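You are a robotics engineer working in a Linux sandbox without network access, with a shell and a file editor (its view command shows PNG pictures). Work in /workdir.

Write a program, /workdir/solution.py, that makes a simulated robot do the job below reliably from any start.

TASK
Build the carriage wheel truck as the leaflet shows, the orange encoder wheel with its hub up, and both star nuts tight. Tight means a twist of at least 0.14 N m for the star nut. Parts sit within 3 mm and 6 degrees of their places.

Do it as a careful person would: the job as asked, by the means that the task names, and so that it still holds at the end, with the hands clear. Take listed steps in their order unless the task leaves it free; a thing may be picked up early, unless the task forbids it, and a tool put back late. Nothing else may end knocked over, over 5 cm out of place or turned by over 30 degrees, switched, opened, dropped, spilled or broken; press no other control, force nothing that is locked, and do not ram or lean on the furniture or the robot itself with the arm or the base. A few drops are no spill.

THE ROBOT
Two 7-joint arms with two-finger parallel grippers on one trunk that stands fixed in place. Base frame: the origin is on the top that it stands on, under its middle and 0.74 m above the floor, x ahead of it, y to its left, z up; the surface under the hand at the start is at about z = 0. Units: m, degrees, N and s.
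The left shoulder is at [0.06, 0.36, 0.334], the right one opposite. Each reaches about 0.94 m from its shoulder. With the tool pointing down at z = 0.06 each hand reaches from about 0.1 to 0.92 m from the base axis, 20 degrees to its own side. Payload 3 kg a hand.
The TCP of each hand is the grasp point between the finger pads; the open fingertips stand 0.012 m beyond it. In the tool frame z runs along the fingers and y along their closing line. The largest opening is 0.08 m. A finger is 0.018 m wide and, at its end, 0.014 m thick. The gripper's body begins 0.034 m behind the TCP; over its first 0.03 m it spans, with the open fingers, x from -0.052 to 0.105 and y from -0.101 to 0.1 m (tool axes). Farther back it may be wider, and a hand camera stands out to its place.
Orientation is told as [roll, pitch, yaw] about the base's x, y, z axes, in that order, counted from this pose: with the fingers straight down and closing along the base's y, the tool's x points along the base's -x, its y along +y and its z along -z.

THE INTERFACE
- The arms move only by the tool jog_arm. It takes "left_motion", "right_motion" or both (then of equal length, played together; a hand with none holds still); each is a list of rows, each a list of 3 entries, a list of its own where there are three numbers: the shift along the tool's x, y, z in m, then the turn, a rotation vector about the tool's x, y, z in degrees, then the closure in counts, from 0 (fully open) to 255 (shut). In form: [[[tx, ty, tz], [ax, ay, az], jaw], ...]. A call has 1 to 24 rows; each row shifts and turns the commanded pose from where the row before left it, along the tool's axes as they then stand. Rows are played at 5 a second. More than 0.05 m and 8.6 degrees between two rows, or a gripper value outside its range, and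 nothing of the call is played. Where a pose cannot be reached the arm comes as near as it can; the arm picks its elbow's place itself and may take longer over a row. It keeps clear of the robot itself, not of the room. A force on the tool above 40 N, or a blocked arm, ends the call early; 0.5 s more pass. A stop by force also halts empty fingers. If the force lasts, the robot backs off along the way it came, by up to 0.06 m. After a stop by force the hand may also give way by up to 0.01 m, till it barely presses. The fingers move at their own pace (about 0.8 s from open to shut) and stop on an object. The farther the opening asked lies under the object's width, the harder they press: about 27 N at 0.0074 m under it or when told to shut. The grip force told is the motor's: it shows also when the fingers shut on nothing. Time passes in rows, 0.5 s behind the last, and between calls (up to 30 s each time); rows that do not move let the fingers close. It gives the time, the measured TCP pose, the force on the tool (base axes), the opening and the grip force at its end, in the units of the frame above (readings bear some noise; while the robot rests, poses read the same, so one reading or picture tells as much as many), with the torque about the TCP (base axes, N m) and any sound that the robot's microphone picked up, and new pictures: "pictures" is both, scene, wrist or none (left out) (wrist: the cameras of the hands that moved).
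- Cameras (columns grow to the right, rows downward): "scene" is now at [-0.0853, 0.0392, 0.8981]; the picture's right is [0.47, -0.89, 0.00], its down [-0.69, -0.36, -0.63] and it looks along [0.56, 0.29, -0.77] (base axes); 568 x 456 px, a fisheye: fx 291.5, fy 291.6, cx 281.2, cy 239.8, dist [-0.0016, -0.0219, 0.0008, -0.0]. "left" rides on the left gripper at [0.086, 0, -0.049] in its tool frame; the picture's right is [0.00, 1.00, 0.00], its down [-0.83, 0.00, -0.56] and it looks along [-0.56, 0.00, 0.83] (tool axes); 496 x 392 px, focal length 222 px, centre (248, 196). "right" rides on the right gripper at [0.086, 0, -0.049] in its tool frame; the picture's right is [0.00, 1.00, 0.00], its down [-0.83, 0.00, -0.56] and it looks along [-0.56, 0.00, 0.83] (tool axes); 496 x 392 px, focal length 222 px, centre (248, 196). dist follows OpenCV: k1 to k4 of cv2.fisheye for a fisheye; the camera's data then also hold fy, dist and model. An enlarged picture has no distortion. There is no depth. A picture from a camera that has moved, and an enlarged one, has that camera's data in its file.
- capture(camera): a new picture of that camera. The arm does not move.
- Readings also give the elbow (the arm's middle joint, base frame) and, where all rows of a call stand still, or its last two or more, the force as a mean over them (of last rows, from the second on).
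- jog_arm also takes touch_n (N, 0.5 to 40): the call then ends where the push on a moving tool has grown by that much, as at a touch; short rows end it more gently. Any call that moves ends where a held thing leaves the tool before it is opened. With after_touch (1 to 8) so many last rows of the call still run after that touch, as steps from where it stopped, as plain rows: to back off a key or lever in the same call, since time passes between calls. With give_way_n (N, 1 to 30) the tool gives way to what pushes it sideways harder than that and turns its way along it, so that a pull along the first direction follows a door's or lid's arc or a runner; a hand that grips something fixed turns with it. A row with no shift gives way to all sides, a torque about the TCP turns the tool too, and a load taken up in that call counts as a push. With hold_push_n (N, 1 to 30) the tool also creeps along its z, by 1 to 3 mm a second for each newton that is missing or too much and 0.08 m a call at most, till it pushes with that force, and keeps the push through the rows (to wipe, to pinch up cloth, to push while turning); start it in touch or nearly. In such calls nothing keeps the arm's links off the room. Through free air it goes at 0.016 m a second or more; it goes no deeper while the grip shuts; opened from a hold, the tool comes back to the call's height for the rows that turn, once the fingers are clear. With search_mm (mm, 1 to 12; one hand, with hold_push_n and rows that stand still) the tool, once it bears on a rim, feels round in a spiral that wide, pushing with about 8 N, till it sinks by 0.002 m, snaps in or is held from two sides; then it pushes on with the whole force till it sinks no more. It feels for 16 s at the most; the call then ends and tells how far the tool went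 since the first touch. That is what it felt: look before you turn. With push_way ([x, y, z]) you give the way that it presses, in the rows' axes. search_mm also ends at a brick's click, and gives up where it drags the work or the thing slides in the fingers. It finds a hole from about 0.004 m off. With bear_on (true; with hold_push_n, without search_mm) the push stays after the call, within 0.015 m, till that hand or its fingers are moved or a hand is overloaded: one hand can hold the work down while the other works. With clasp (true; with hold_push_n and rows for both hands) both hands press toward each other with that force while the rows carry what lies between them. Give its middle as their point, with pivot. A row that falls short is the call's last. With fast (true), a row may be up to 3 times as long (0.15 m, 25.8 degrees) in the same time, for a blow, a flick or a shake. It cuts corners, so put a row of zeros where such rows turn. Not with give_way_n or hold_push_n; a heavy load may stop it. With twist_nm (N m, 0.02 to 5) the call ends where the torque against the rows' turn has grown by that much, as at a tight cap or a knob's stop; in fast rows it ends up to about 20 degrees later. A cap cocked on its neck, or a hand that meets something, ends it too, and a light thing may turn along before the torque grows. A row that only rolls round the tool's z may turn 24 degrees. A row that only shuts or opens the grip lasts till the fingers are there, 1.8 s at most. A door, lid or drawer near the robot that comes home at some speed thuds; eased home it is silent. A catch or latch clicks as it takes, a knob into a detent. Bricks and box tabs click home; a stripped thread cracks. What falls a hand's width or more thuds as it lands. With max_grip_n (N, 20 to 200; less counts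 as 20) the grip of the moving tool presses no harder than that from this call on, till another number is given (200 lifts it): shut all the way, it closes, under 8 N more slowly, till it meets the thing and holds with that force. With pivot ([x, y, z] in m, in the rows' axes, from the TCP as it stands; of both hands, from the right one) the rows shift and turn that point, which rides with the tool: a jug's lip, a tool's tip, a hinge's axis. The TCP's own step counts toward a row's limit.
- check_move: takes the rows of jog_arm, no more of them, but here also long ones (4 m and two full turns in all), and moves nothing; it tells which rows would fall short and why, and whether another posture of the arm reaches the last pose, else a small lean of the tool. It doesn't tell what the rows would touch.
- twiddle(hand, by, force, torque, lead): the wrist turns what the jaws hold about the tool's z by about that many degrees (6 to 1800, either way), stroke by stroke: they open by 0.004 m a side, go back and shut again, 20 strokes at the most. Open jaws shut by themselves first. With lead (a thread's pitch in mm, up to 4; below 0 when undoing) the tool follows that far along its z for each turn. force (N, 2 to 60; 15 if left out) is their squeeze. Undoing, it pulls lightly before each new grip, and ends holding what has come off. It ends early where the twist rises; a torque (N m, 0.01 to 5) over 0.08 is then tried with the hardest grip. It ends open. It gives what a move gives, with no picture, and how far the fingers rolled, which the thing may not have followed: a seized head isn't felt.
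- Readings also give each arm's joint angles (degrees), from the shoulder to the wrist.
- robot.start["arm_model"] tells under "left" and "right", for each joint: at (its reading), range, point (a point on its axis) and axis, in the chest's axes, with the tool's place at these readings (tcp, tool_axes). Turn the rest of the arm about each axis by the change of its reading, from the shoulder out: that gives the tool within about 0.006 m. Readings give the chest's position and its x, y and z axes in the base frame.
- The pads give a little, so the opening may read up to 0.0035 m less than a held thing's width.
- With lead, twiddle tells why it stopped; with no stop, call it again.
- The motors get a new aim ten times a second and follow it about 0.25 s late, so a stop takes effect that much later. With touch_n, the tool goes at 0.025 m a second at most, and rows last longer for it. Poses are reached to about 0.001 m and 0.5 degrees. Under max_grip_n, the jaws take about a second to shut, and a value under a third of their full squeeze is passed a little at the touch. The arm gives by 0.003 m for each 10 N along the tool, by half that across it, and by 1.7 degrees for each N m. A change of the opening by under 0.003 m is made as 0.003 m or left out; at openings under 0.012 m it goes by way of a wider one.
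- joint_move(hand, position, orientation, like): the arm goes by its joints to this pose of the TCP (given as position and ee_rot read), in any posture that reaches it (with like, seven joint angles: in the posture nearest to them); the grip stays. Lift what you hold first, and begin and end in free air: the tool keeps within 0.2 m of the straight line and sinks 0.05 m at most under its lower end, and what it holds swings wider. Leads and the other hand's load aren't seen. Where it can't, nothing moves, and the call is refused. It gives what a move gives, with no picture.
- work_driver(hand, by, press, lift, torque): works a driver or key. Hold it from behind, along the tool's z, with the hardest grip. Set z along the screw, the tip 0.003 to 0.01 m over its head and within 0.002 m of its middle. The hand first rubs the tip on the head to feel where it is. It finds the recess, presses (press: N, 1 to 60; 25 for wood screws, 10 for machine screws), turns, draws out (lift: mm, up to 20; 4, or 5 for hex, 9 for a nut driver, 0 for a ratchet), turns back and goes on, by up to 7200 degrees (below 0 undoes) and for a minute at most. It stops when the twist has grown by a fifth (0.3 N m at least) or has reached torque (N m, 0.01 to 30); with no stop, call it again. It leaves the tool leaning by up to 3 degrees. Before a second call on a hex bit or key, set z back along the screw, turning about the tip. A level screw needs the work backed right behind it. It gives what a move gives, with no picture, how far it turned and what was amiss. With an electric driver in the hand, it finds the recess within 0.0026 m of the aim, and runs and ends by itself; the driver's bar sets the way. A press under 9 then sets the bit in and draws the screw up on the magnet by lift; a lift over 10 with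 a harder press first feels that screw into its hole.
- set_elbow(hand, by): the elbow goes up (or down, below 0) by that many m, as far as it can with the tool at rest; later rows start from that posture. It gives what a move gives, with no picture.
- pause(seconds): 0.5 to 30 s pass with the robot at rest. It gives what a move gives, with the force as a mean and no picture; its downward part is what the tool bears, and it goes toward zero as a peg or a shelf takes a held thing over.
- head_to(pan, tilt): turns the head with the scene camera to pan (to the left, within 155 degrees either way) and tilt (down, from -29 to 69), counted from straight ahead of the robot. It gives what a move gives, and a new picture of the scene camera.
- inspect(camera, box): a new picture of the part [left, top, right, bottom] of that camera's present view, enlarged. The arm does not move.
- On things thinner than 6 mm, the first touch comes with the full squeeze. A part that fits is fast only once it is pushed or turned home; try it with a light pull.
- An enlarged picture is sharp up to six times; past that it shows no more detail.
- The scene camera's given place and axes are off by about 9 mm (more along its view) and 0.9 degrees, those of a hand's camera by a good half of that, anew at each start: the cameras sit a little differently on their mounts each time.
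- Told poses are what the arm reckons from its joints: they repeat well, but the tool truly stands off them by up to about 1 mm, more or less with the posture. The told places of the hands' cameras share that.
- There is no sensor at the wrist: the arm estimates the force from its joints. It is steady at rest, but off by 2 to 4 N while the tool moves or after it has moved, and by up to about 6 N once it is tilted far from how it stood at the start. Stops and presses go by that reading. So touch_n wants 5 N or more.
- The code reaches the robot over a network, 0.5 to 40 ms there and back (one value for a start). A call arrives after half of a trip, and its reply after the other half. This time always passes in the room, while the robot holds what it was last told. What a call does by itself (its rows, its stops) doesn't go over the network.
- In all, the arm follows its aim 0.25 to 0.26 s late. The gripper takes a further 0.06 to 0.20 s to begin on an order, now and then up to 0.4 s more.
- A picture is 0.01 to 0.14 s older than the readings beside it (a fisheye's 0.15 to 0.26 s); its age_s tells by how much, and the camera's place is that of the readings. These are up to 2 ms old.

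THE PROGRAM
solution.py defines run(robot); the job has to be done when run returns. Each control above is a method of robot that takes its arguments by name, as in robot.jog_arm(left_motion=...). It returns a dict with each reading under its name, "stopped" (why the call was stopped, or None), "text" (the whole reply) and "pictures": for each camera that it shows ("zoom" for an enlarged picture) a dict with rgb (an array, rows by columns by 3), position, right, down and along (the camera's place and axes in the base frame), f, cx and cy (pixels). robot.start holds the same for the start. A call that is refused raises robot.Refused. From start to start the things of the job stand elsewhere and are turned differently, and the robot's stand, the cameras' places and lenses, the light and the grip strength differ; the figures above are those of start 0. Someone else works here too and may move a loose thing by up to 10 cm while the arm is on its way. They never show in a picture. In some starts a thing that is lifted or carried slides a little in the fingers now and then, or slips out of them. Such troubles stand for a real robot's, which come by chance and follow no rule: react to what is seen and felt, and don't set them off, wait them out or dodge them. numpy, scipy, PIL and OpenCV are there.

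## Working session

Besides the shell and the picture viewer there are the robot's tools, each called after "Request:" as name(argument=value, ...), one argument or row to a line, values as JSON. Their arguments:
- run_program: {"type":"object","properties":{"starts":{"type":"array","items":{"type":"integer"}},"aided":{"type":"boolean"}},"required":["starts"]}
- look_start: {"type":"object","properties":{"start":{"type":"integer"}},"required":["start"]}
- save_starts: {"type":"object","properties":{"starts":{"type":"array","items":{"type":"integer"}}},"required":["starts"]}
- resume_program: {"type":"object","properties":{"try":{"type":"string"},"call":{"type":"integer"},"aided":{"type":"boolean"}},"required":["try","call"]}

Start 0 reads:
time_s: 0.0
left_position: [0.4831, 0.2986, 0.3184]
left_ee_rot: [0.0, -0.1, 0.0]
left_force: [0.0, 0.0, 0.0]
left_moment: [0.0, 0.0, 0.0]
left_width: 0.08
left_finger_force: 0.0
left_joint angles: [5.0, -19.9, 3.1, 142.0, 1.2, 57.8, 7.2]
left_elbow: [0.0288, 0.358, 0.6589]
right_position: [0.5818, -0.212, 0.2656]
right_ee_rot: [0.0, 0.0, 0.1]
right_force: [0.0, 0.0, 0.0]
right_moment: [0.0, 0.0, 0.0]
right_width: 0.08
right_finger_force: 0.0
right_joint angles: [10.9, 3.5, 5.0, 124.6, -0.4, 52.0, 16.1]
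right_elbow: [0.158, -0.334, 0.645]
chest position: [0.0001, -0.0, 0.3339]
chest axes: [[1.0, 0.0, 0.0], [0.0, 1.0, 0.0], [0.0, 0.0, 1.0]]
head pan, tilt: [27.7, 50.8]
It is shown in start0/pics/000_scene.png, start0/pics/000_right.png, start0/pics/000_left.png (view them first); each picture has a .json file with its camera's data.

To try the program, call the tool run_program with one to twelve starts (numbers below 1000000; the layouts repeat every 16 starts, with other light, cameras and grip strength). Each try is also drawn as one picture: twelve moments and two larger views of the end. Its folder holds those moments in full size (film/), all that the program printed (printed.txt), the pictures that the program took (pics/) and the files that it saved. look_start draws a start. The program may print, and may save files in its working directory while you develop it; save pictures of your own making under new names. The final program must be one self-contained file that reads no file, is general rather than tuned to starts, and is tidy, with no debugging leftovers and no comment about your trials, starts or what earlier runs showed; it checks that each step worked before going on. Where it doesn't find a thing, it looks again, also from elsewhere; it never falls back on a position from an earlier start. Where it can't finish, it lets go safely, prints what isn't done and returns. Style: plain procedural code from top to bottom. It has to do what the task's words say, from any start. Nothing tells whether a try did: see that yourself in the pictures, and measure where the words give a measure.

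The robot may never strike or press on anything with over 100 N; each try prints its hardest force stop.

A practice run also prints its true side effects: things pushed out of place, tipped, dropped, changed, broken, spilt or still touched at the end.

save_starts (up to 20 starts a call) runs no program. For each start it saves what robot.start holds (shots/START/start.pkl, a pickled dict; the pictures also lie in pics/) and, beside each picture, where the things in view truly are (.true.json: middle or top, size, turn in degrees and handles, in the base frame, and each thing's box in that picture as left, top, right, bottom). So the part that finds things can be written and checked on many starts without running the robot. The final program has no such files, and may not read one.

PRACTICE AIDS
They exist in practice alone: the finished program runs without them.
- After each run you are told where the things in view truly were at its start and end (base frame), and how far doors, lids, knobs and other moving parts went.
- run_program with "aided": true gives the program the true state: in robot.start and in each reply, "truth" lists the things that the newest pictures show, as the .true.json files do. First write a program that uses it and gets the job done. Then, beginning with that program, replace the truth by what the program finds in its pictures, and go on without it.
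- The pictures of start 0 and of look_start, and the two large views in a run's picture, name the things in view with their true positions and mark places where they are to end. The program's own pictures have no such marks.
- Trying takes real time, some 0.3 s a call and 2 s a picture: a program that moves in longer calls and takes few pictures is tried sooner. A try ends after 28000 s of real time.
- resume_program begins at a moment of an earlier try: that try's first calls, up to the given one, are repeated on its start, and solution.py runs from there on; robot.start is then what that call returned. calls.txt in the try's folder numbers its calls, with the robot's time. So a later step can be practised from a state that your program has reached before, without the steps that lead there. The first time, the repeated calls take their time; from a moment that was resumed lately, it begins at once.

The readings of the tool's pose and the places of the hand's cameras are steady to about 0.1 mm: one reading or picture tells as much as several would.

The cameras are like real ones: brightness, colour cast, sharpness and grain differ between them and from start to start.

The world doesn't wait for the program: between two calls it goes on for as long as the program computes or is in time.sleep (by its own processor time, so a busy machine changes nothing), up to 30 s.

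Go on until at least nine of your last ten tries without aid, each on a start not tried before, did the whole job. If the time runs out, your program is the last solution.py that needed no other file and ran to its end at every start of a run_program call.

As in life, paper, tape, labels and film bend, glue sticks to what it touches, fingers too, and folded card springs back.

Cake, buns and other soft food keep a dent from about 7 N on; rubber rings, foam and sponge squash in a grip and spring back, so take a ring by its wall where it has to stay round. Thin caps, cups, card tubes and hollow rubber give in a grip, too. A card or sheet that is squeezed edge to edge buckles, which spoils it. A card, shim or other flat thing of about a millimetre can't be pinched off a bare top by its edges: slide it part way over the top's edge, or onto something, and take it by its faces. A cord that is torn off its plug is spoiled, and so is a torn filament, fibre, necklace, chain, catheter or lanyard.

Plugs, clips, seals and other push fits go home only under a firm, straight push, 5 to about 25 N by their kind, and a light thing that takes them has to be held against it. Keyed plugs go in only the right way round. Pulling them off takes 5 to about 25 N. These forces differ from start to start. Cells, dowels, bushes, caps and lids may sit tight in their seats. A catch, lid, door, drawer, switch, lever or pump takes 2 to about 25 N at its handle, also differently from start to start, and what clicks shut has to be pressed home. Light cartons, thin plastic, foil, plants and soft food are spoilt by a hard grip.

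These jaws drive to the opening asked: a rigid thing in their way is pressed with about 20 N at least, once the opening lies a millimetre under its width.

```bash
cd /workdir; ls -laR . | head -50; cat start0/pics/*.json; nproc; free -g; python3 -c "import cv2, scipy, numpy; print(cv2.__version__, scipy.__version__, numpy.__version__)"
```

```text
.:
total 16
drwxr-xr-x  4 agent agent 4096 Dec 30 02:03 .
drwxr-xr-x 22 root  root  4096 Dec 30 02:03 ..
drwxr-xr-x  2 agent agent 4096 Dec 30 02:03 pics
drwxr-xr-x  3 agent agent 4096 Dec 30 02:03 start0

./pics:
total 8
drwxr-xr-x 2 agent agent 4096 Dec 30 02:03 .
drwxr-xr-x 4 agent agent 4096 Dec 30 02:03 ..

./start0:
total 12
drwxr-xr-x 3 agent agent 4096 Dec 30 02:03 .
drwxr-xr-x 4 agent agent 4096 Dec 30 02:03 ..
drwxr-xr-x 2 agent agent 4096 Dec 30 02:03 pics

./start0/pics:
total 856
drwxr-xr-x 2 agent agent   4096 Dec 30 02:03 .
drwxr-xr-x 3 agent agent   4096 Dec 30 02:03 ..
-rw-r--r-- 1 agent agent    196 Jan  1  1970 000_left.json
-rw-r--r-- 1 agent agent 318229 Jan  1  1970 000_left.png
-rw-r--r-- 1 agent agent    196 Jan  1  1970 000_right.json
-rw-r--r-- 1 agent agent 201798 Jan  1  1970 000_right.png
-rw-r--r-- 1 agent agent    273 Jan  1  1970 000_scene.json
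-rw-r--r-- 1 agent agent 329438 Jan  1  1970 000_scene.png
{"position": [0.3969, 0.2984, 0.3668], "right": [-0.0008, 1.0, -0.0004], "down": [0.8257, 0.0009, 0.5642], "along": [0.5642, 0.0001, -0.8257], "f": 221.9, "cx": 248.0, "cy": 196.0, "age_s": 0.052}{"position": [0.4972, -0.212, 0.3154], "right": [-0.0024, 1.0, -0.0005], "down": [0.8267, 0.0022, 0.5626], "along": [0.5626, 0.0009, -0.8267], "f": 221.9, "cx": 248.0, "cy": 196.0, "age_s": 0.035}{"position": [-0.0853, 0.0392, 0.8981], "right": [0.465, -0.8853, 0.0], "down": [-0.6858, -0.3602, -0.6324], "along": [0.5598, 0.2941, -0.7747], "f": 291.5, "cx": 281.2, "cy": 239.8, "fy": 291.6, "dist": [-0.0016, -0.0219, 0.0008, -0.0], "model": "fisheye", "age_s": 0.195}2
               total        used        free      shared  buff/cache   available
Mem:               3           0           3           0           0           3
Swap:              0           0           0
4.12.0 1.16.1 2.3.5
```

View /workdir/start0/pics/000_scene.png

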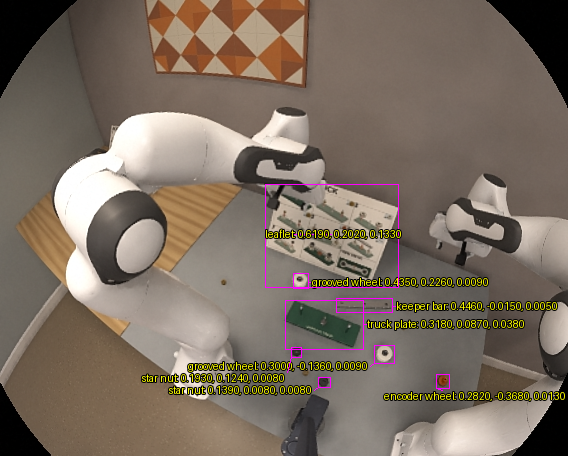

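View /workdir/start0/pics/000_right.png

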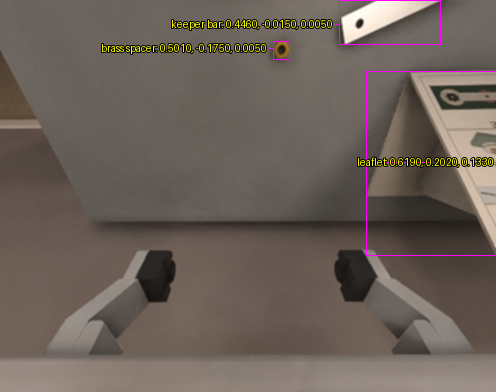

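View /workdir/start0/pics/000_left.png

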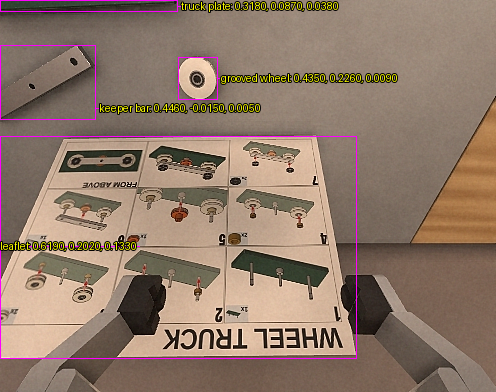

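Request:
save_starts(
  starts=[0,1,2,3,4,5,6,7,8,9,10,11,12,13,14,15],
)

```text
shots/0: start.pkl, pics/000_scene.true.json, pics/000_right.true.json, pics/000_left.true.json
shots/1: start.pkl, pics/000_scene.true.json, pics/000_right.true.json, pics/000_left.true.json
shots/2: start.pkl, pics/000_scene.true.json, pics/000_right.true.json, pics/000_left.true.json
shots/3: start.pkl, pics/000_scene.true.json, pics/000_right.true.json, pics/000_left.true.json
shots/4: start.pkl, pics/000_scene.true.json, pics/000_right.true.json, pics/000_left.true.json
shots/5: start.pkl, pics/000_scene.true.json, pics/000_right.true.json, pics/000_left.true.json
shots/6: start.pkl, pics/000_scene.true.json, pics/000_right.true.json, pics/000_left.true.json
shots/7: start.pkl, pics/000_scene.true.json, pics/000_right.true.json, pics/000_left.true.json
shots/8: start.pkl, pics/000_scene.true.json, pics/000_right.true.json, pics/000_left.true.json
shots/9: start.pkl, pics/000_scene.true.json, pics/000_right.true.json, pics/000_left.true.json
shots/10: start.pkl, pics/000_scene.true.json, pics/000_right.true.json, pics/000_left.true.json
shots/11: start.pkl, pics/000_scene.true.json, pics/000_right.true.json, pics/000_left.true.json
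shots/12: start.pkl, pics/000_scene.true.json, pics/000_right.true.json, pics/000_left.true.json
shots/13: start.pkl, pics/000_scene.true.json, pics/000_right.true.json, pics/000_left.true.json
shots/14: start.pkl, pics/000_scene.true.json, pics/000_right.true.json, pics/000_left.true.json
shots/15: start.pkl, pics/000_scene.true.json, pics/000_right.true.json, pics/000_left.true.json
```

```bash
cd /workdir; ls -R shots | head -40; cat shots/0/pics/*.true.json; python3 -c "
import pickle
d=pickle.load(open('shots/0/start.pkl','rb'))
for k,v in d.items():
    if k=='pictures':
        for c,p in v.items(): print(c,{a:(b if a!='rgb' else b.shape) for a,b in p.items()})
    else: print(k,repr(v))
"
```

```text
shots:
0
1
10
11
12
13
14
15
2
3
4
5
6
7
8
9

shots/0:
pics
start.pkl

shots/0/pics:
000_left.json
000_left.png
000_left.true.json
000_right.json
000_right.png
000_right.true.json
000_scene.json
000_scene.png
000_scene.true.json

shots/1:
pics
start.pkl

shots/1/pics:
000_left.json
000_left.png
{"time_s": 0.0, "things": [{"name": "truck plate", "centre": [0.318, 0.087, 0.038], "size": [0.24, 0.08, 0.076], "yaw": -88.0, "tilt": 0, "foot_top_z": [0.0, 0.076], "box": [0, 0, 177, 11]}, {"name": "grooved wheel", "centre": [0.435, 0.226, 0.009], "size": [0.052, 0.052, 0.018], "yaw": 141.0, "tilt": 0, "foot_top_z": [0.0, 0.018], "box": [178, 57, 217, 99]}, {"name": "brass spacer", "centre": [0.501, -0.175, 0.005], "size": [0.018, 0.018, 0.01], "yaw": -76.0, "tilt": 0, "foot_top_z": [0.0, 0.01]}, {"name": "grooved wheel", "centre": [0.3, -0.136, 0.009], "size": [0.052, 0.052, 0.018], "yaw": -40.0, "tilt": 0, "foot_top_z": [0.0, 0.018]}, {"name": "encoder wheel", "centre": [0.282, -0.368, 0.013], "size": [0.037, 0.037, 0.025], "yaw": 124.0, "tilt": 0, "foot_top_z": [0.0, 0.025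]}, {"name": "keeper bar", "centre": [0.446, -0.015, 0.005], "size": [0.196, 0.026, 0.01], "yaw": 113.0, "tilt": 0, "foot_top_z": [0.0, 0.01], "box": [0, 45, 95, 119]}, {"name": "star nut", "centre": [0.193, 0.124, 0.008], "size": [0.032, 0.032, 0.016], "yaw": 74.0, "tilt": 0, "foot_top_z": [0.0, 0.016]}, {"name": "star nut", "centre": [0.139, 0.008, 0.008], "size": [0.032, 0.032, 0.016], "yaw": -166.0, "tilt": 0, "foot_top_z": [0.0, 0.016]}, {"name": "leaflet", "centre": [0.619, 0.202, 0.133], "size": [0.42, 0.193, 0.265], "yaw": -89.0, "tilt": 0, "foot_top_z": [0.0, 0.265], "box": [0, 136, 356, 358]}]}{"time_s": 0.0, "things": [{"name": "truck plate", "centre": [0.318, 0.087, 0.038], "size": [0.24, 0.08, 0.076], "yaw": -88.0, "tilt": 0, "foot_top_z": [0.0, 0.076]}, {"name": "grooved wheel", "centre": [0.435, 0.226, 0.009], "size": [0.052, 0.052, 0.018], "yaw": 141.0, "tilt": 0, "foot_top_z": [0.0, 0.018]}, {"name": "brass spacer", "centre": [0.501, -0.175, 0.005], "size": [0.018, 0.018, 0.01], "yaw": -76.0, "tilt": 0, "foot_top_z": [0.0, 0.01], "box": [273, 41, 289, 59]}, {"name": "grooved wheel", "centre": [0.3, -0.136, 0.009], "size": [0.052, 0.052, 0.018], "yaw": -40.0, "tilt": 0, "foot_top_z": [0.0, 0.018]}, {"name": "encoder wheel", "centre": [0.282, -0.368, 0.013], "size": [0.037, 0.037, 0.025], "yaw": 124.0, "tilt": 0, "foot_top_z": [0.0, 0.025]}, {"name": "keeper bar", "centre": [0.446, -0.015, 0.005], "size": [0.196, 0.026, 0.01], "yaw": 113.0, "tilt": 0, "foot_top_z": [0.0, 0.01], "box": [339, 0, 440, 44]}, {"name": "star nut", "centre": [0.193, 0.124, 0.008], "size": [0.032, 0.032, 0.016], "yaw": 74.0, "tilt": 0, "foot_top_z": [0.0, 0.016]}, {"name": "star nut", "centre": [0.139, 0.008, 0.008], "size": [0.032, 0.032, 0.016], "yaw": -166.0, "tilt": 0, "foot_top_z":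 [0.0, 0.016]}, {"name": "leaflet", "centre": [0.619, 0.202, 0.133], "size": [0.42, 0.193, 0.265], "yaw": -89.0, "tilt": 0, "foot_top_z": [0.0, 0.265], "box": [366, 71, 496, 255]}]}{"time_s": 0.0, "things": [{"name": "truck plate", "centre": [0.318, 0.087, 0.038], "size": [0.24, 0.08, 0.076], "yaw": -88.0, "tilt": 0, "foot_top_z": [0.0, 0.076], "box": [285, 300, 363, 349]}, {"name": "grooved wheel", "centre": [0.435, 0.226, 0.009], "size": [0.052, 0.052, 0.018], "yaw": 141.0, "tilt": 0, "foot_top_z": [0.0, 0.018], "box": [293, 273, 308, 288]}, {"name": "brass spacer", "centre": [0.501, -0.175, 0.005], "size": [0.018, 0.018, 0.01], "yaw": -76.0, "tilt": 0, "foot_top_z": [0.0, 0.01]}, {"name": "grooved wheel", "centre": [0.3, -0.136, 0.009], "size": [0.052, 0.052, 0.018], "yaw": -40.0, "tilt": 0, "foot_top_z": [0.0, 0.018], "box": [374, 345, 394, 363]}, {"name": "encoder wheel", "centre": [0.282, -0.368, 0.013], "size": [0.037, 0.037, 0.025], "yaw": 124.0, "tilt": 0, "foot_top_z": [0.0, 0.025], "box": [436, 374, 449, 388]}, {"name": "keeper bar", "centre": [0.446, -0.015, 0.005], "size": [0.196, 0.026, 0.01], "yaw": 113.0, "tilt": 0, "foot_top_z": [0.0, 0.01], "box": [336, 298, 392, 312]}, {"name": "star nut", "centre": [0.193, 0.124, 0.008], "size": [0.032, 0.032, 0.016], "yaw": 74.0, "tilt": 0, "foot_top_z": [0.0, 0.016], "box": [291, 347, 301, 357]}, {"name": "star nut", "centre": [0.139, 0.008, 0.008], "size": [0.032, 0.032, 0.016], "yaw": -166.0, "tilt": 0, "foot_top_z": [0.0, 0.016], "box": [318, 377, 330, 387]}, {"name": "leaflet", "centre": [0.619, 0.202, 0.133], "size": [0.42, 0.193, 0.265], "yaw": -89.0, "tilt": 0, "foot_top_z": [0.0, 0.265], "box": [265, 184, 398, 287]}]}stopped None
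text 'time_s: 0.0\nleft_position: [0.4831, 0.2986, 0.3184]\nleft_ee_rot: [0.0, -0.1, 0.0]\nleft_force: [0.0, 0.0, 0.0]\nleft_moment: [0.0, 0.0, 0.0]\nleft_width: 0.08\nleft_finger_force: 0.0\nleft_joint angles: [5.0, -19.9, 3.1, 142.0, 1.2, 57.8, 7.2]\nleft_elbow: [0.0288, 0.358, 0.6589]\nright_position: [0.5818, -0.212, 0.2656]\nright_ee_rot: [0.0, 0.0, 0.1]\nright_force: [0.0, 0.0, 0.0]\nright_moment: [0.0, 0.0, 0.0]\nright_width: 0.08\nright_finger_force: 0.0\nright_joint angles: [10.9, 3.5, 5.0, 124.6, -0.4, 52.0, 16.1]\nright_elbow: [0.158, -0.334, 0.645]\nchest position: [0.0001, -0.0, 0.3339]\nchest axes: [[1.0, 0.0, 0.0], [0.0, 1.0, 0.0], [0.0, 0.0, 1.0]]\nhead pan, tilt: [27.7, 50.8]'
time_s 0.0
left_position [0.4831, 0.2986, 0.3184]
left_ee_rot [0.0, -0.1, 0.0]
left_force [0.0, 0.0, 0.0]
left_moment [0.0, 0.0, 0.0]
left_width 0.08
left_finger_force 0.0
left_joint angles [5.0, -19.9, 3.1, 142.0, 1.2, 57.8, 7.2]
left_elbow [0.0288, 0.358, 0.6589]
right_position [0.5818, -0.212, 0.2656]
right_ee_rot [0.0, 0.0, 0.1]
right_force [0.0, 0.0, 0.0]
right_moment [0.0, 0.0, 0.0]
right_width 0.08
right_finger_force 0.0
right_joint angles [10.9, 3.5, 5.0, 124.6, -0.4, 52.0, 16.1]
right_elbow [0.158, -0.334, 0.645]
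chest position [0.0001, -0.0, 0.3339]
chest axes [[1.0, 0.0, 0.0], [0.0, 1.0, 0.0], [0.0, 0.0, 1.0]]
head pan, tilt [27.7, 50.8]
scene {'position': array([-0.0853,  0.0392,  0.8981]), 'right': array([ 0.465 , -0.8853,  0.    ]), 'down': array([-0.6858, -0.3602, -0.6324]), 'along': array([ 0.5598,  0.2941, -0.7747]), 'f': 291.5, 'cx': 281.2, 'cy': 239.8, 'fy': 291.6, 'dist': array([-0.0016, -0.0219,  0.0008, -0.    ]), 'model': 'fisheye', 'age_s': 0.195, 'rgb': (456, 568, 3)}
right {'position': array([ 0.4972, -0.212 ,  0.3154]), 'right': array([-2.4e-03,  1.0e+00, -5.0e-04]), 'down': array([0.8267, 0.0022, 0.5626]), 'along': array([ 0.5626,  0.0009, -0.8267]), 'f': 221.9, 'cx': 248.0, 'cy': 196.0, 'age_s': 0.035, 'rgb': (392, 496, 3)}
left {'position': array([0.3969, 0.2984, 0.3668]), 'right': array([-8.e-04,  1.e+00, -4.e-04]), 'down': array([0.8257, 0.0009, 0.5642]), 'along': array([ 5.642e-01,  1.000e-04, -8.257e-01]), 'f': 221.9, 'cx': 248.0, 'cy': 196.0, 'age_s': 0.052, 'rgb': (392, 496, 3)}
arm_model {'left': {'at': [5.04, -19.93, 3.07, 141.97, 1.24, 57.85, 7.23], 'range': [[-164.0, 164.0], [-99.0, 99.0], [-164.0, 164.0], [6.0, 174.0], [-164.0, 164.0], [-33.0, 179.0], [-209.0, 119.0]], 'point': [[0.06, 0.36, 0.0], [0.06, 0.36, 0.0], [-0.0473, 0.3695, 0.2971], [0.0295, 0.3583, 0.3252], [0.3955, 0.3097, 0.1913], [0.3955, 0.3097, 0.1913], [0.483, 0.2986, 0.0844]], 'axis': [[0.0, 0.0, -1.0], [0.0878, 0.9961, 0.0], [0.3395, -0.0299, -0.9401], [0.1379, 0.9903, 0.0183], [-0.8407, 0.1073, 0.5308], [0.1266, 0.992, 0.0], [-0.0015, 0.0002, 1.0]], 'slides': [False, False, False, False, False, False, False], 'tcp': [0.4831, 0.2986, -0.0156], 'tool_axes': [[-1.0, 0.0007, -0.0015], [0.0007, 1.0, -0.0002], [0.0015, -0.0002, -1.0]]}, 'right': {'at': [10.91, 3.45, 4.97, 124.61, -0.4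, 51.98, 16.06], 'range': [[-164.0, 164.0], [-99.0, 99.0], [-164.0, 164.0], [6.0, 174.0], [-164.0, 164.0], [-33.0, 179.0], [-209.0, 119.0]], 'point': [[0.06, -0.36, 0.0], [0.06, -0.36, 0.0], [0.0787, -0.3564, 0.3155], [0.1579, -0.3339, 0.3105], [0.4974, -0.2364, 0.1388], [0.4974, -0.2364, 0.1388], [0.5819, -0.212, 0.0317]], 'axis': [[0.0, 0.0, 1.0], [-0.1892, 0.9819, 0.0], [0.0592, 0.0114, 0.9982], [-0.2734, 0.9619, 0.0052], [0.7565, 0.2184, -0.6164], [-0.2776, 0.9607, -0.0003], [-0.0005, -0.0004, -1.0]], 'slides': [False, False, False, False, False, False, False], 'tcp': [0.5819, -0.2121, -0.0683], 'tool_axes': [[-1.0, -0.001, 0.0005], [-0.001, 1.0, -0.0004], [-0.0005, -0.0004, -1.0]]}}
```

```bash
cd /workdir; python3 -c "
import json,pickle,glob
for s in range(16):
    T={}
    for c in ('scene','left','right'):
        for t in json.load(open(f'shots/{s}/pics/000_{c}.true.json'))['things']:
            T[(t['name'],tuple(t['centre']))]=t
    d=pickle.load(open(f'shots/{s}/start.pkl','rb'))
    print('---',s,d['left_position'],d['left_ee_rot'],d['right_position'],d['right_ee_rot'],d['head pan, tilt'],d['chest position'],d['pictures']['left']['f'],d['pictures']['right']['f'])
    for k in sorted(T):
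        t=T[k]; print('  ',t['name'],t['centre'],t['size'],t['yaw'],t['tilt'],{a:b for a,b in t.items() if a not in ('name','centre','size','yaw','tilt','foot_top_z','box')})
"
python3 -c "
from PIL import Image
for k in range(2):
    im=Image.new('RGB',(568*3,456*3))
    for i in range(9):
        s=k*9+i
        if s<16: im.paste(Image.open(f'shots/{s}/pics/000_scene.png'),(568*(i%3),456*(i//3)))
    im.save(f'pics/scenes{k}.png')
"
```

```text
--- 0 [0.4831, 0.2986, 0.3184] [0.0, -0.1, 0.0] [0.5818, -0.212, 0.2656] [0.0, 0.0, 0.1] [27.7, 50.8] [0.0001, -0.0, 0.3339] 221.9 221.9
   brass spacer [0.501, -0.175, 0.005] [0.018, 0.018, 0.01] -76.0 0 {}
   encoder wheel [0.282, -0.368, 0.013] [0.037, 0.037, 0.025] 124.0 0 {}
   grooved wheel [0.3, -0.136, 0.009] [0.052, 0.052, 0.018] -40.0 0 {}
   grooved wheel [0.435, 0.226, 0.009] [0.052, 0.052, 0.018] 141.0 0 {}
   keeper bar [0.446, -0.015, 0.005] [0.196, 0.026, 0.01] 113.0 0 {}
   leaflet [0.619, 0.202, 0.133] [0.42, 0.193, 0.265] -89.0 0 {}
   star nut [0.139, 0.008, 0.008] [0.032, 0.032, 0.016] -166.0 0 {}
   star nut [0.193, 0.124, 0.008] [0.032, 0.032, 0.016] 74.0 0 {}
   truck plate [0.318, 0.087, 0.038] [0.24, 0.08, 0.076] -88.0 0 {}
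--- 1 [0.5754, 0.011, 0.2696] [0.0, 0.0, 0.0] [0.5226, -0.4266, 0.3062] [0.0, 0.0, 0.0] [17.3, 68.8] [-0.0, 0.0001, 0.3338] 221.9 221.9
   brass spacer [0.405, -0.156, 0.005] [0.018, 0.018, 0.01] -43.0 0 {}
   brass spacer [0.415, -0.23, 0.005] [0.018, 0.018, 0.01] 14.0 0 {}
   brass spacer [0.456, -0.137, 0.005] [0.018, 0.018, 0.01] 37.0 0 {}
   encoder wheel [0.301, -0.412, 0.013] [0.037, 0.037, 0.025] -66.0 0 {}
   grooved wheel [0.168, 0.067, 0.009] [0.052, 0.052, 0.018] -2.0 0 {}
   grooved wheel [0.352, -0.293, 0.009] [0.052, 0.052, 0.018] 151.0 0 {}
   keeper bar [0.441, 0.01, 0.005] [0.196, 0.026, 0.01] -101.0 0 {}
   leaflet [0.647, -0.066, 0.133] [0.42, 0.193, 0.265] -89.0 0 {}
   star nut [0.25, -0.334, 0.008] [0.032, 0.032, 0.016] -177.0 0 {}
   star nut [0.352, 0.18, 0.008] [0.032, 0.032, 0.016] 168.0 0 {}
   truck plate [0.259, -0.104, 0.038] [0.24, 0.08, 0.076] 47.0 0 {}
--- 2 [0.6048, 0.0515, 0.2859] [0.0, 0.0, 0.0] [0.4617, -0.4669, 0.3091] [0.0, 0.0, 0.0] [0.8, 64.8] [0.0002, -0.0001, 0.334] 221.9 221.9
   encoder wheel [0.491, -0.345, 0.013] [0.037, 0.037, 0.025] -157.0 0 {}
   grooved wheel [0.115, 0.038, 0.009] [0.052, 0.052, 0.018] 149.0 0 {}
   grooved wheel [0.188, 0.142, 0.009] [0.052, 0.052, 0.018] 169.0 0 {}
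   keeper bar [0.373, -0.078, 0.005] [0.196, 0.026, 0.01] 97.0 0 {}
   leaflet [0.626, 0.059, 0.133] [0.42, 0.193, 0.265] -87.0 0 {}
   star nut [0.148, 0.209, 0.008] [0.032, 0.032, 0.016] -163.0 0 {}
   star nut [0.264, -0.334, 0.008] [0.032, 0.032, 0.016] -170.0 0 {}
   truck plate [0.281, 0.006, 0.038] [0.24, 0.08, 0.076] -91.0 0 {}
--- 3 [0.4226, 0.4172, 0.3424] [-0.1, 0.1, 0.1] [0.6538, -0.0362, 0.2863] [0.0, 0.0, 0.0] [-7.6, 68.8] [-0.0001, -0.0001, 0.3339] 221.9 221.9
   brass spacer [0.326, 0.312, 0.005] [0.018, 0.018, 0.01] 80.0 0 {}
   brass spacer [0.423, 0.006, 0.005] [0.018, 0.018, 0.01] -118.0 0 {}
   brass spacer [0.433, 0.075, 0.005] [0.018, 0.018, 0.01] -69.0 0 {}
   brass spacer [0.499, -0.016, 0.005] [0.018, 0.018, 0.01] -173.0 0 {}
   encoder wheel [0.147, -0.185, 0.013] [0.037, 0.037, 0.025] -91.0 0 {}
   grooved wheel [0.369, -0.143, 0.009] [0.052, 0.052, 0.018] 156.0 0 {}
   grooved wheel [0.464, 0.422, 0.009] [0.052, 0.052, 0.018] -115.0 0 {}
   keeper bar [0.438, 0.257, 0.005] [0.196, 0.026, 0.01] -69.0 0 {}
   leaflet [0.646, 0.099, 0.133] [0.42, 0.193, 0.265] -93.0 0 {}
   star nut [0.23, -0.092, 0.008] [0.032, 0.032, 0.016] 50.0 0 {}
   star nut [0.329, 0.126, 0.008] [0.032, 0.032, 0.016] -162.0 0 {}
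   truck plate [0.175, 0.137, 0.038] [0.24, 0.08, 0.076] -50.0 0 {}
--- 4 [0.4886, 0.282, 0.3148] [0.0, 0.0, 0.0] [0.4535, -0.171, 0.2549] [0.0, 0.0, 0.1] [-26.7, 54.5] [-0.0001, -0.0001, 0.3341] 221.9 221.9
   brass spacer [0.384, 0.099, 0.005] [0.018, 0.018, 0.01] -163.0 0 {}
   brass spacer [0.402, -0.03, 0.005] [0.018, 0.018, 0.01] -6.0 0 {}
   encoder wheel [0.021, -0.228, 0.013] [0.037, 0.037, 0.025] -81.0 0 {}
   grooved wheel [0.233, -0.112, 0.009] [0.052, 0.052, 0.018] -14.0 0 {}
   grooved wheel [0.428, 0.263, 0.009] [0.052, 0.052, 0.018] -57.0 0 {}
   keeper bar [0.342, -0.217, 0.005] [0.196, 0.026, 0.01] -99.0 0 {}
   leaflet [0.555, -0.04, 0.133] [0.42, 0.193, 0.265] -94.0 0 {}
   star nut [0.086, 0.138, 0.008] [0.032, 0.032, 0.016] -134.0 0 {}
   star nut [0.139, -0.042, 0.008] [0.032, 0.032, 0.016] -69.0 0 {}
   truck plate [0.294, 0.107, 0.038] [0.24, 0.08, 0.076] -92.0 0 {}
--- 5 [0.6037, 0.0494, 0.3304] [0.0, 0.0, 0.1] [0.5347, -0.4383, 0.2883] [0.0, 0.0, 0.0] [-9.0, 68.8] [0.0, -0.0, 0.334] 221.9 221.9
   encoder wheel [0.409, -0.309, 0.013] [0.037, 0.037, 0.025] -125.0 0 {}
   grooved wheel [0.281, -0.25, 0.009] [0.052, 0.052, 0.018] 2.0 0 {}
   grooved wheel [0.497, 0.137, 0.009] [0.052, 0.052, 0.018] -36.0 0 {}
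   keeper bar [0.404, -0.019, 0.005] [0.196, 0.026, 0.01] -89.0 0 {}
   leaflet [0.615, -0.153, 0.133] [0.42, 0.193, 0.265] -79.0 0 {}
   star nut [0.3, 0.252, 0.008] [0.032, 0.032, 0.016] -88.0 0 {}
   star nut [0.44, -0.191, 0.008] [0.032, 0.032, 0.016] -120.0 0 {}
   truck plate [0.239, -0.049, 0.038] [0.24, 0.08, 0.076] 91.0 0 {}
--- 6 [0.6101, -0.0066, 0.3496] [0.0, 0.1, 0.0] [0.5066, -0.4415, 0.2646] [0.0, 0.1, -0.1] [-29.9, 64.3] [-0.0001, -0.0, 0.334] 221.9 221.9
   brass spacer [0.449, -0.157, 0.005] [0.018, 0.018, 0.01] -98.0 0 {}
   brass spacer [0.491, -0.171, 0.005] [0.018, 0.018, 0.01] -114.0 0 {}
   encoder wheel [0.29, -0.32, 0.013] [0.037, 0.037, 0.025] -85.0 0 {}
   grooved wheel [0.188, -0.126, 0.009] [0.052, 0.052, 0.018] -113.0 0 {}
   grooved wheel [0.288, 0.133, 0.009] [0.052, 0.052, 0.018] -64.0 0 {}
   keeper bar [0.463, 0.165, 0.005] [0.196, 0.026, 0.01] 101.0 0 {}
   leaflet [0.649, -0.022, 0.133] [0.42, 0.193, 0.265] -85.0 0 {}
   star nut [0.204, 0.198, 0.008] [0.032, 0.032, 0.016] 128.0 0 {}
   star nut [0.324, -0.399, 0.008] [0.032, 0.032, 0.016] 58.0 0 {}
   truck plate [0.3, -0.072, 0.038] [0.24, 0.08, 0.076] -90.0 0 {}
--- 7 [0.6607, 0.1704, 0.3296] [0.0, 0.0, 0.0] [0.5092, -0.2735, 0.2838] [0.0, 0.0, 0.0] [-15.3, 60.1] [-0.0001, -0.0002, 0.3339] 221.9 221.9
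   encoder wheel [0.305, -0.339, 0.013] [0.037, 0.037, 0.025] 39.0 0 {}
   grooved wheel [0.169, -0.041, 0.009] [0.052, 0.052, 0.018] -80.0 0 {}
   grooved wheel [0.405, 0.44, 0.009] [0.052, 0.052, 0.018] 46.0 0 {}
   keeper bar [0.374, 0.037, 0.005] [0.196, 0.026, 0.01] 73.0 0 {}
   leaflet [0.568, 0.163, 0.133] [0.42, 0.193, 0.265] -95.0 0 {}
   star nut [0.406, 0.19, 0.008] [0.032, 0.032, 0.016] -80.0 0 {}
   star nut [0.445, -0.21, 0.008] [0.032, 0.032, 0.016] 177.0 0 {}
   truck plate [0.267, 0.057, 0.038] [0.24, 0.08, 0.076] -88.0 0 {}
--- 8 [0.51, 0.3642, 0.2744] [0.0, 0.0, -0.1] [0.5538, -0.0801, 0.3409] [0.0, 0.0, 0.1] [-26.6, 68.8] [-0.0, -0.0, 0.3342] 221.9 221.9
   encoder wheel [0.424, -0.01, 0.013] [0.037, 0.037, 0.025] 16.0 0 {}
   grooved wheel [0.352, -0.199, 0.009] [0.052, 0.052, 0.018] 165.0 0 {}
   grooved wheel [0.412, 0.187, 0.009] [0.052, 0.052, 0.018] 69.0 0 {}
   keeper bar [0.088, 0.129, 0.005] [0.196, 0.026, 0.01] -95.0 0 {}
   leaflet [0.624, 0.08, 0.133] [0.42, 0.193, 0.265] -84.0 0 {}
   star nut [0.191, 0.119, 0.008] [0.032, 0.032, 0.016] 143.0 0 {}
   star nut [0.229, -0.074, 0.008] [0.032, 0.032, 0.016] -64.0 0 {}
   truck plate [0.3, 0.101, 0.038] [0.24, 0.08, 0.076] -90.0 0 {}
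--- 9 [0.5518, 0.0569, 0.2941] [0.0, 0.1, 0.0] [0.4986, -0.4226, 0.3221] [-0.1, -0.1, -0.1] [-2.4, 66.2] [-0.0001, 0.0002, 0.3341] 221.9 221.9
   encoder wheel [0.322, -0.231, 0.013] [0.037, 0.037, 0.025] -11.0 0 {}
   grooved wheel [0.279, -0.496, 0.009] [0.052, 0.052, 0.018] 156.0 0 {}
   grooved wheel [0.4, -0.189, 0.009] [0.052, 0.052, 0.018] 63.0 0 {}
   keeper bar [0.423, -0.036, 0.005] [0.196, 0.026, 0.01] -81.0 0 {}
   leaflet [0.614, -0.065, 0.133] [0.42, 0.193, 0.265] -75.0 0 {}
   star nut [0.297, -0.325, 0.008] [0.032, 0.032, 0.016] 99.0 0 {}
   star nut [0.331, 0.298, 0.008] [0.032, 0.032, 0.016] 11.0 0 {}
   truck plate [0.293, -0.056, 0.038] [0.24, 0.08, 0.076] -87.0 0 {}
--- 10 [0.5695, 0.2754, 0.3495] [0.0, 0.1, 0.1] [0.5042, -0.2442, 0.3017] [0.0, 0.1, -0.1] [15.2, 53.4] [-0.0, -0.0, 0.334] 221.9 221.9
   encoder wheel [0.106, 0.077, 0.013] [0.037, 0.037, 0.025] -75.0 0 {}
   grooved wheel [0.224, -0.278, 0.009] [0.052, 0.052, 0.018] -158.0 0 {}
   grooved wheel [0.416, 0.275, 0.009] [0.052, 0.052, 0.018] -35.0 0 {}
   keeper bar [0.423, -0.078, 0.005] [0.196, 0.026, 0.01] 75.0 0 {}
   leaflet [0.66, 0.209, 0.133] [0.42, 0.193, 0.265] -92.0 0 {}
   star nut [0.346, 0.347, 0.008] [0.032, 0.032, 0.016] -166.0 0 {}
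   star nut [0.532, -0.121, 0.008] [0.032, 0.032, 0.016] -126.0 0 {}
   truck plate [0.341, 0.097, 0.038] [0.24, 0.08, 0.076] -7.0 0 {}
--- 11 [0.6344, 0.2172, 0.2959] [0.0, 0.0, 0.0] [0.4865, -0.1926, 0.3067] [0.0, 0.1, 0.0] [-6.3, 52.4] [-0.0001, -0.0001, 0.3338] 221.9 221.9
   brass spacer [0.366, -0.039, 0.005] [0.018, 0.018, 0.01] 44.0 0 {}
   brass spacer [0.493, 0.041, 0.005] [0.018, 0.018, 0.01] -111.0 0 {}
   brass spacer [0.553, -0.241, 0.005] [0.018, 0.018, 0.01] 118.0 0 {}
   encoder wheel [0.156, -0.09, 0.013] [0.037, 0.037, 0.025] 41.0 0 {}
   grooved wheel [0.113, 0.213, 0.009] [0.052, 0.052, 0.018] 134.0 0 {}
   grooved wheel [0.35, -0.243, 0.009] [0.052, 0.052, 0.018] 60.0 0 {}
   keeper bar [0.434, 0.096, 0.005] [0.196, 0.026, 0.01] 100.0 0 {}
   leaflet [0.648, 0.014, 0.133] [0.42, 0.193, 0.265] -94.0 0 {}
   star nut [0.211, 0.208, 0.008] [0.032, 0.032, 0.016] 91.0 0 {}
   star nut [0.439, -0.055, 0.008] [0.032, 0.032, 0.016] 11.0 0 {}
   truck plate [0.258, 0.038, 0.038] [0.24, 0.08, 0.076] -94.0 0 {}
--- 12 [0.5407, 0.319, 0.2646] [0.0, 0.0, 0.0] [0.5858, -0.1112, 0.2707] [0.0, 0.0, 0.0] [-8.3, 68.8] [-0.0002, -0.0001, 0.3341] 221.9 221.9
   encoder wheel [0.265, -0.296, 0.013] [0.037, 0.037, 0.025] 74.0 0 {}
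   grooved wheel [0.321, -0.02, 0.009] [0.052, 0.052, 0.018] -20.0 0 {}
   grooved wheel [0.373, -0.174, 0.009] [0.052, 0.052, 0.018] 130.0 0 {}
   keeper bar [0.464, 0.173, 0.005] [0.196, 0.026, 0.01] -94.0 0 {}
   leaflet [0.645, 0.145, 0.133] [0.42, 0.193, 0.265] -92.0 0 {}
   star nut [0.194, -0.137, 0.008] [0.032, 0.032, 0.016] 176.0 0 {}
   star nut [0.382, 0.381, 0.008] [0.032, 0.032, 0.016] -13.0 0 {}
   truck plate [0.339, 0.179, 0.038] [0.24, 0.08, 0.076] -90.0 0 {}
--- 13 [0.502, 0.1109, 0.3534] [-0.1, -0.1, 0.1] [0.4921, -0.4141, 0.2858] [0.0, 0.0, 0.1] [2.8, 68.8] [-0.0002, 0.0001, 0.3338] 221.9 221.9
   brass spacer [0.428, -0.195, 0.005] [0.018, 0.018, 0.01] -180.0 0 {}
   brass spacer [0.441, 0.19, 0.005] [0.018, 0.018, 0.01] -42.0 0 {}
   encoder wheel [0.398, -0.259, 0.013] [0.037, 0.037, 0.025] -172.0 0 {}
   grooved wheel [0.154, 0.019, 0.009] [0.052, 0.052, 0.018] -131.0 0 {}
   grooved wheel [0.387, 0.122, 0.009] [0.052, 0.052, 0.018] -180.0 0 {}
   keeper bar [0.412, -0.064, 0.005] [0.196, 0.026, 0.01] -77.0 0 {}
   leaflet [0.64, -0.038, 0.133] [0.42, 0.193, 0.265] -90.0 0 {}
   star nut [0.307, 0.352, 0.008] [0.032, 0.032, 0.016] 7.0 0 {}
   star nut [0.357, -0.42, 0.008] [0.032, 0.032, 0.016] 146.0 0 {}
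   truck plate [0.27, -0.023, 0.038] [0.24, 0.08, 0.076] -88.0 0 {}
--- 14 [0.5487, 0.1186, 0.3364] [0.0, 0.0, 0.0] [0.6318, -0.2957, 0.3214] [0.0, 0.0, 0.0] [-13.6, 68.8] [0.0001, 0.0001, 0.3339] 221.9 221.9
   brass spacer [0.438, 0.007, 0.005] [0.018, 0.018, 0.01] -97.0 0 {}
   encoder wheel [0.22, -0.125, 0.013] [0.037, 0.037, 0.025] 105.0 0 {}
   grooved wheel [0.124, -0.146, 0.009] [0.052, 0.052, 0.018] 127.0 0 {}
   grooved wheel [0.362, 0.205, 0.009] [0.052, 0.052, 0.018] -163.0 0 {}
   keeper bar [0.315, -0.219, 0.005] [0.196, 0.026, 0.01] -114.0 0 {}
   leaflet [0.639, 0.105, 0.133] [0.42, 0.193, 0.265] -96.0 0 {}
   star nut [0.3, 0.382, 0.008] [0.032, 0.032, 0.016] 114.0 0 {}
   star nut [0.462, -0.194, 0.008] [0.032, 0.032, 0.016] 175.0 0 {}
   truck plate [0.201, 0.013, 0.038] [0.24, 0.08, 0.076] 18.0 0 {}
--- 15 [0.4564, 0.2902, 0.3105] [0.0, 0.0, 0.0] [0.497, -0.1706, 0.3377] [0.0, 0.0, 0.0] [-16.8, 53.4] [-0.0001, 0.0, 0.3339] 221.9 221.9
   brass spacer [0.389, 0.278, 0.005] [0.018, 0.018, 0.01] 10.0 0 {}
   brass spacer [0.429, -0.047, 0.005] [0.018, 0.018, 0.01] -101.0 0 {}
   encoder wheel [0.283, -0.084, 0.013] [0.037, 0.037, 0.025] 116.0 0 {}
   grooved wheel [0.128, 0.076, 0.009] [0.052, 0.052, 0.018] 109.0 0 {}
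   grooved wheel [0.421, -0.241, 0.009] [0.052, 0.052, 0.018] -76.0 0 {}
   keeper bar [0.403, 0.089, 0.005] [0.196, 0.026, 0.01] -104.0 0 {}
   leaflet [0.609, 0.081, 0.133] [0.42, 0.193, 0.265] -94.0 0 {}
   star nut [0.124, -0.094, 0.008] [0.032, 0.032, 0.016] 54.0 0 {}
   star nut [0.395, 0.345, 0.008] [0.032, 0.032, 0.016] -48.0 0 {}
   truck plate [0.295, 0.163, 0.038] [0.24, 0.08, 0.076] -86.0 0 {}
```

View /workdir/pics/scenes0.png

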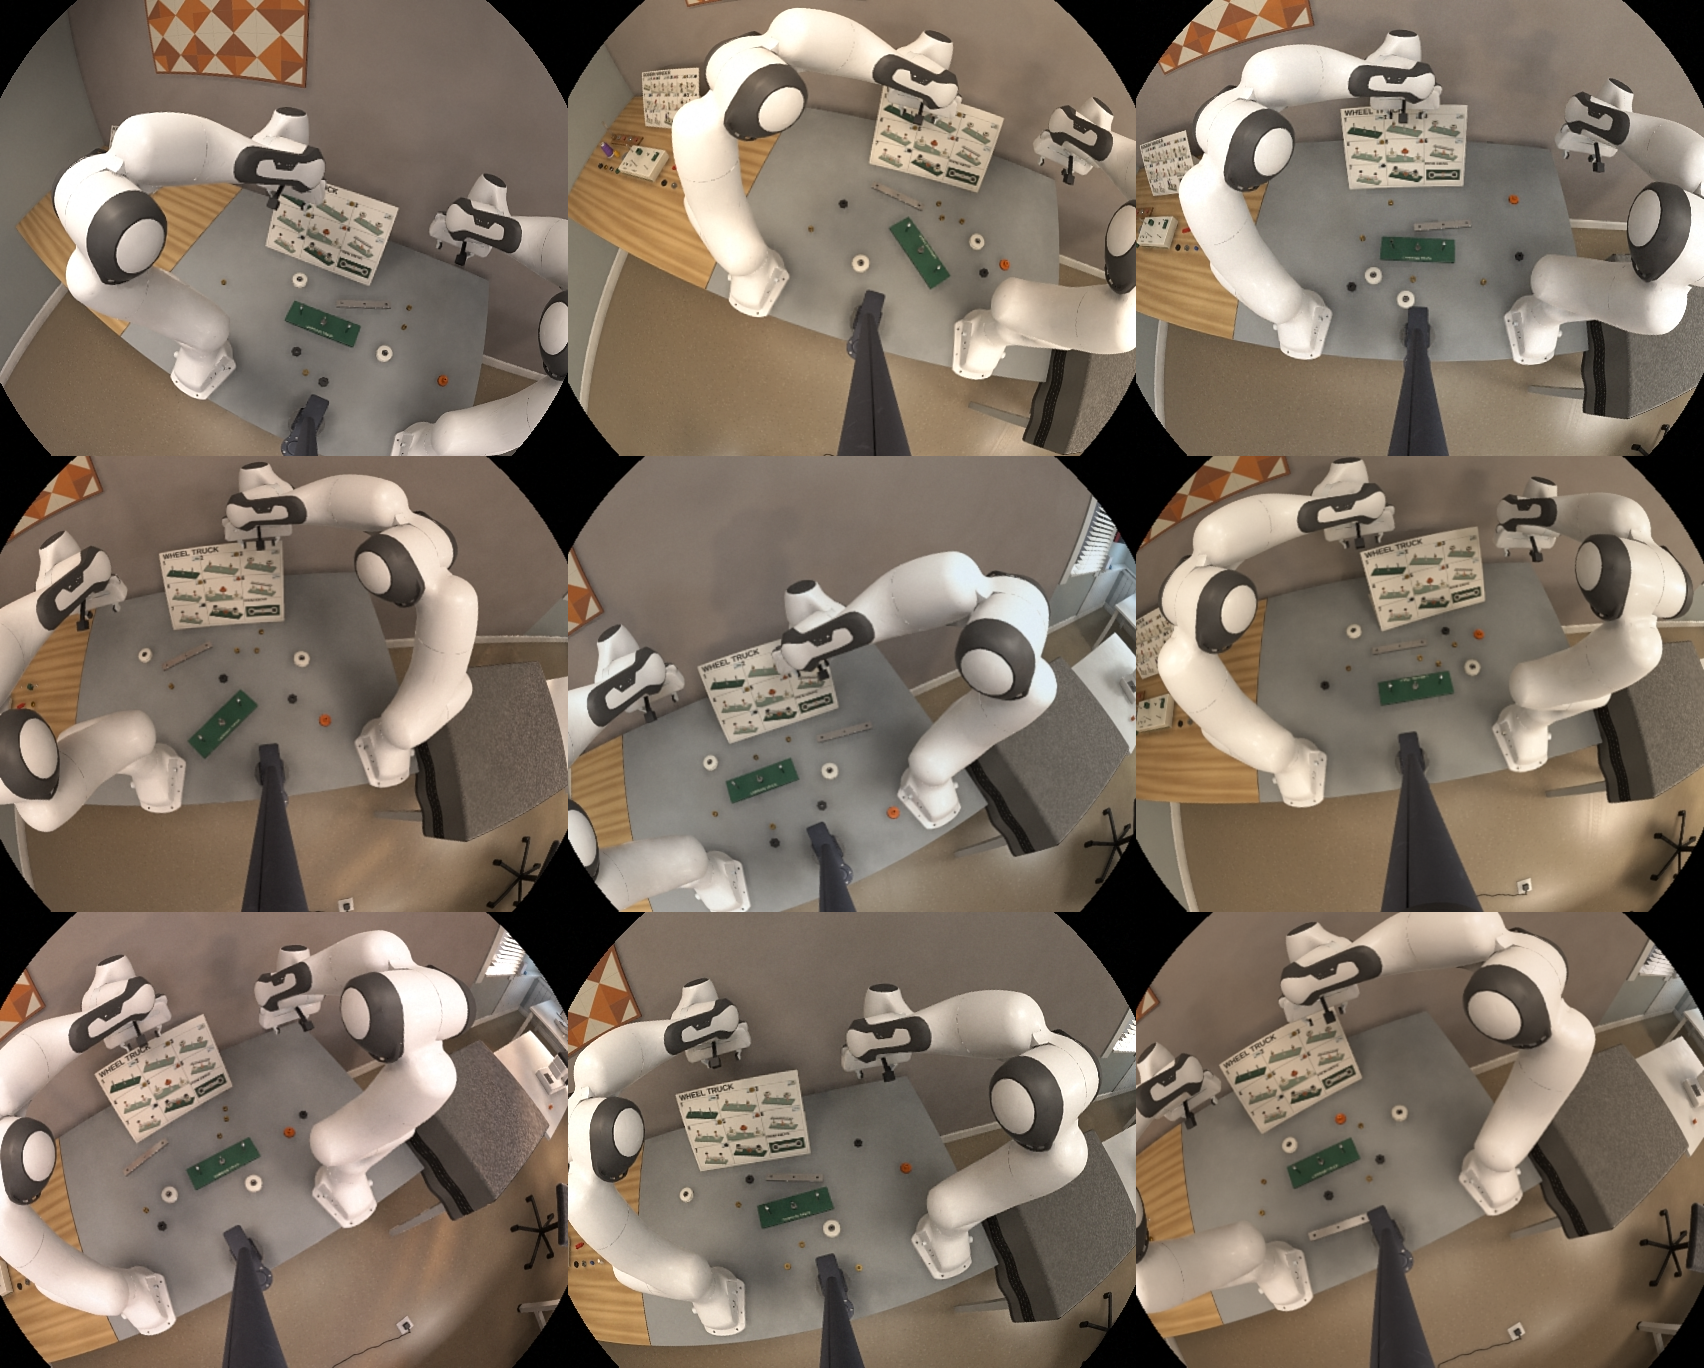

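```bash
cd /workdir; cat > solution.py <<'EOF'
import numpy as np
from PIL import Image
def run(robot):
    print(robot.start.get('truth'))
    for i,b in enumerate([[100,150,250,270],[110,160,165,205],[150,158,205,203],[185,155,240,200],[115,190,170,235],[150,188,205,233],[190,185,245,230],[118,218,173,263],[155,215,210,260],[190,212,245,257],[185,280,270,325],[195,250,260,290],[215,300,310,370]]):
        r=robot.inspect(camera='scene',box=b)
        p=r['pictures']['zoom']
        print(b,{k:(v if k!='rgb' else v.shape) for k,v in p.items()}, r['time_s'])
    print(r['text'])
    r=robot.head_to(pan=0,tilt=65)
    print(r['text'])
EOF
```

```text
(no output)
```

Request:
run_program(
  starts=[7],
  aided=true,
)

```text
start 7: the program crashed; ended at 0 s after 1 calls; force stops 0; side effects: none; picture: runs/002_start7/film.png
truly, at the start (base frame, m): truck plate middle [0.267, 0.057, 0.038], turned -88.0 degrees; grooved wheel middle [0.405, 0.44, 0.009], turned 46.0 degrees; grooved wheel middle [0.169, -0.041, 0.009], turned -80.0 degrees; encoder wheel middle [0.305, -0.339, 0.013], turned 39.0 degrees; keeper bar middle [0.374, 0.037, 0.005], turned 73.0 degrees; star nut middle [0.406, 0.19, 0.008], turned -80.0 degrees; star nut middle [0.445, -0.21, 0.008], turned 177.0 degrees; leaflet middle [0.568, 0.163, 0.133], turned -95.0 degrees
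truly, at the end (base frame, m): truck plate middle [0.267, 0.057, 0.038], turned -88.0 degrees; brass spacer middle [0.325, 0.244, 0.005], turned -55.0 degrees; grooved wheel middle [0.405, 0.44, 0.009], turned 46.0 degrees; grooved wheel middle [0.169, -0.041, 0.009], turned -80.0 degrees; encoder wheel middle [0.305, -0.339, 0.013], turned 39.0 degrees; keeper bar middle [0.374, 0.037, 0.005], turned 73.0 degrees; star nut middle [0.406, 0.19, 0.008], turned -80.0 degrees; star nut middle [0.445, -0.21, 0.008], turned 177.0 degrees; leaflet middle [0.568, 0.163, 0.133], turned -95.0 degrees
[{'name': 'truck plate', 'centre': [0.267, 0.057, 0.038], 'size': [0.24, 0.08, 0.076], 'yaw': -88.0, 'tilt': 0, 'foot_top_z': [0.0, 0.076]}, {'name': 'grooved wheel', 'centre': [0.405, 0.44, 0.009], 'size': [0.052, 0.052, 0.018], 'yaw': 46.0, 'tilt': 0, 'foot_top_z': [0.0, 0.018]}, {'name': 'grooved wheel', 'centre': [0.169, -0.041, 0.009], 'size': [0.052, 0.052, 0.018], 'yaw': -80.0, 'tilt': 0, 'foot_top_z': [0.0, 0.018]}, {'name': 'encoder wheel', 'centre': [0.305, -0.339, 0.013], 'size': [0.037, 0.037, 0.025], 'yaw': 39.0, 'tilt': 0, 'foot_top_z': [0.0, 0.025]}, {'name': 'keeper bar', 'centre': [0.374, 0.037, 0.005], 'size': [0.196, 0.026, 0.01], 'yaw': 73.0, 'tilt': 0, 'foot_top_z': [0.0, 0.01]}, {'name': 'star nut', 'centre': [0.406, 0.19, 0.008], 'size': [0.032, 0.032, 0.016], 'yaw': -80.0, 'tilt': 0, 'foot_top_z': [0.0, 0.016]}, {'name': 'star nut', 'centre': [0.445, -0.21, 0.008], 'size': [0.032, 0.032, 0.016], 'yaw': 177.0, 'tilt': 0, 'foot_top_z': [0.0, 0.016]}, {'name': 'leaflet', 'centre': [0.568, 0.163, 0.133], 'size': [0.42, 0.193, 0.265], 'yaw': -95.0, 'tilt': 0, 'foot_top_z': [0.0, 0.265]}]
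Traceback (most recent call last):
  File "solution.py", line 8, in run
    print(b,{k:(v if k!='rgb' else v.shape) for k,v in p.items()}, r['time_s'])
                                                                   ~^^^^^^^^^^
KeyError: 'time_s'
```

```bash
cd /workdir; sed -i "s/, r\['time_s'\])/, r.keys())/" solution.py
```

```text
(no output)
```

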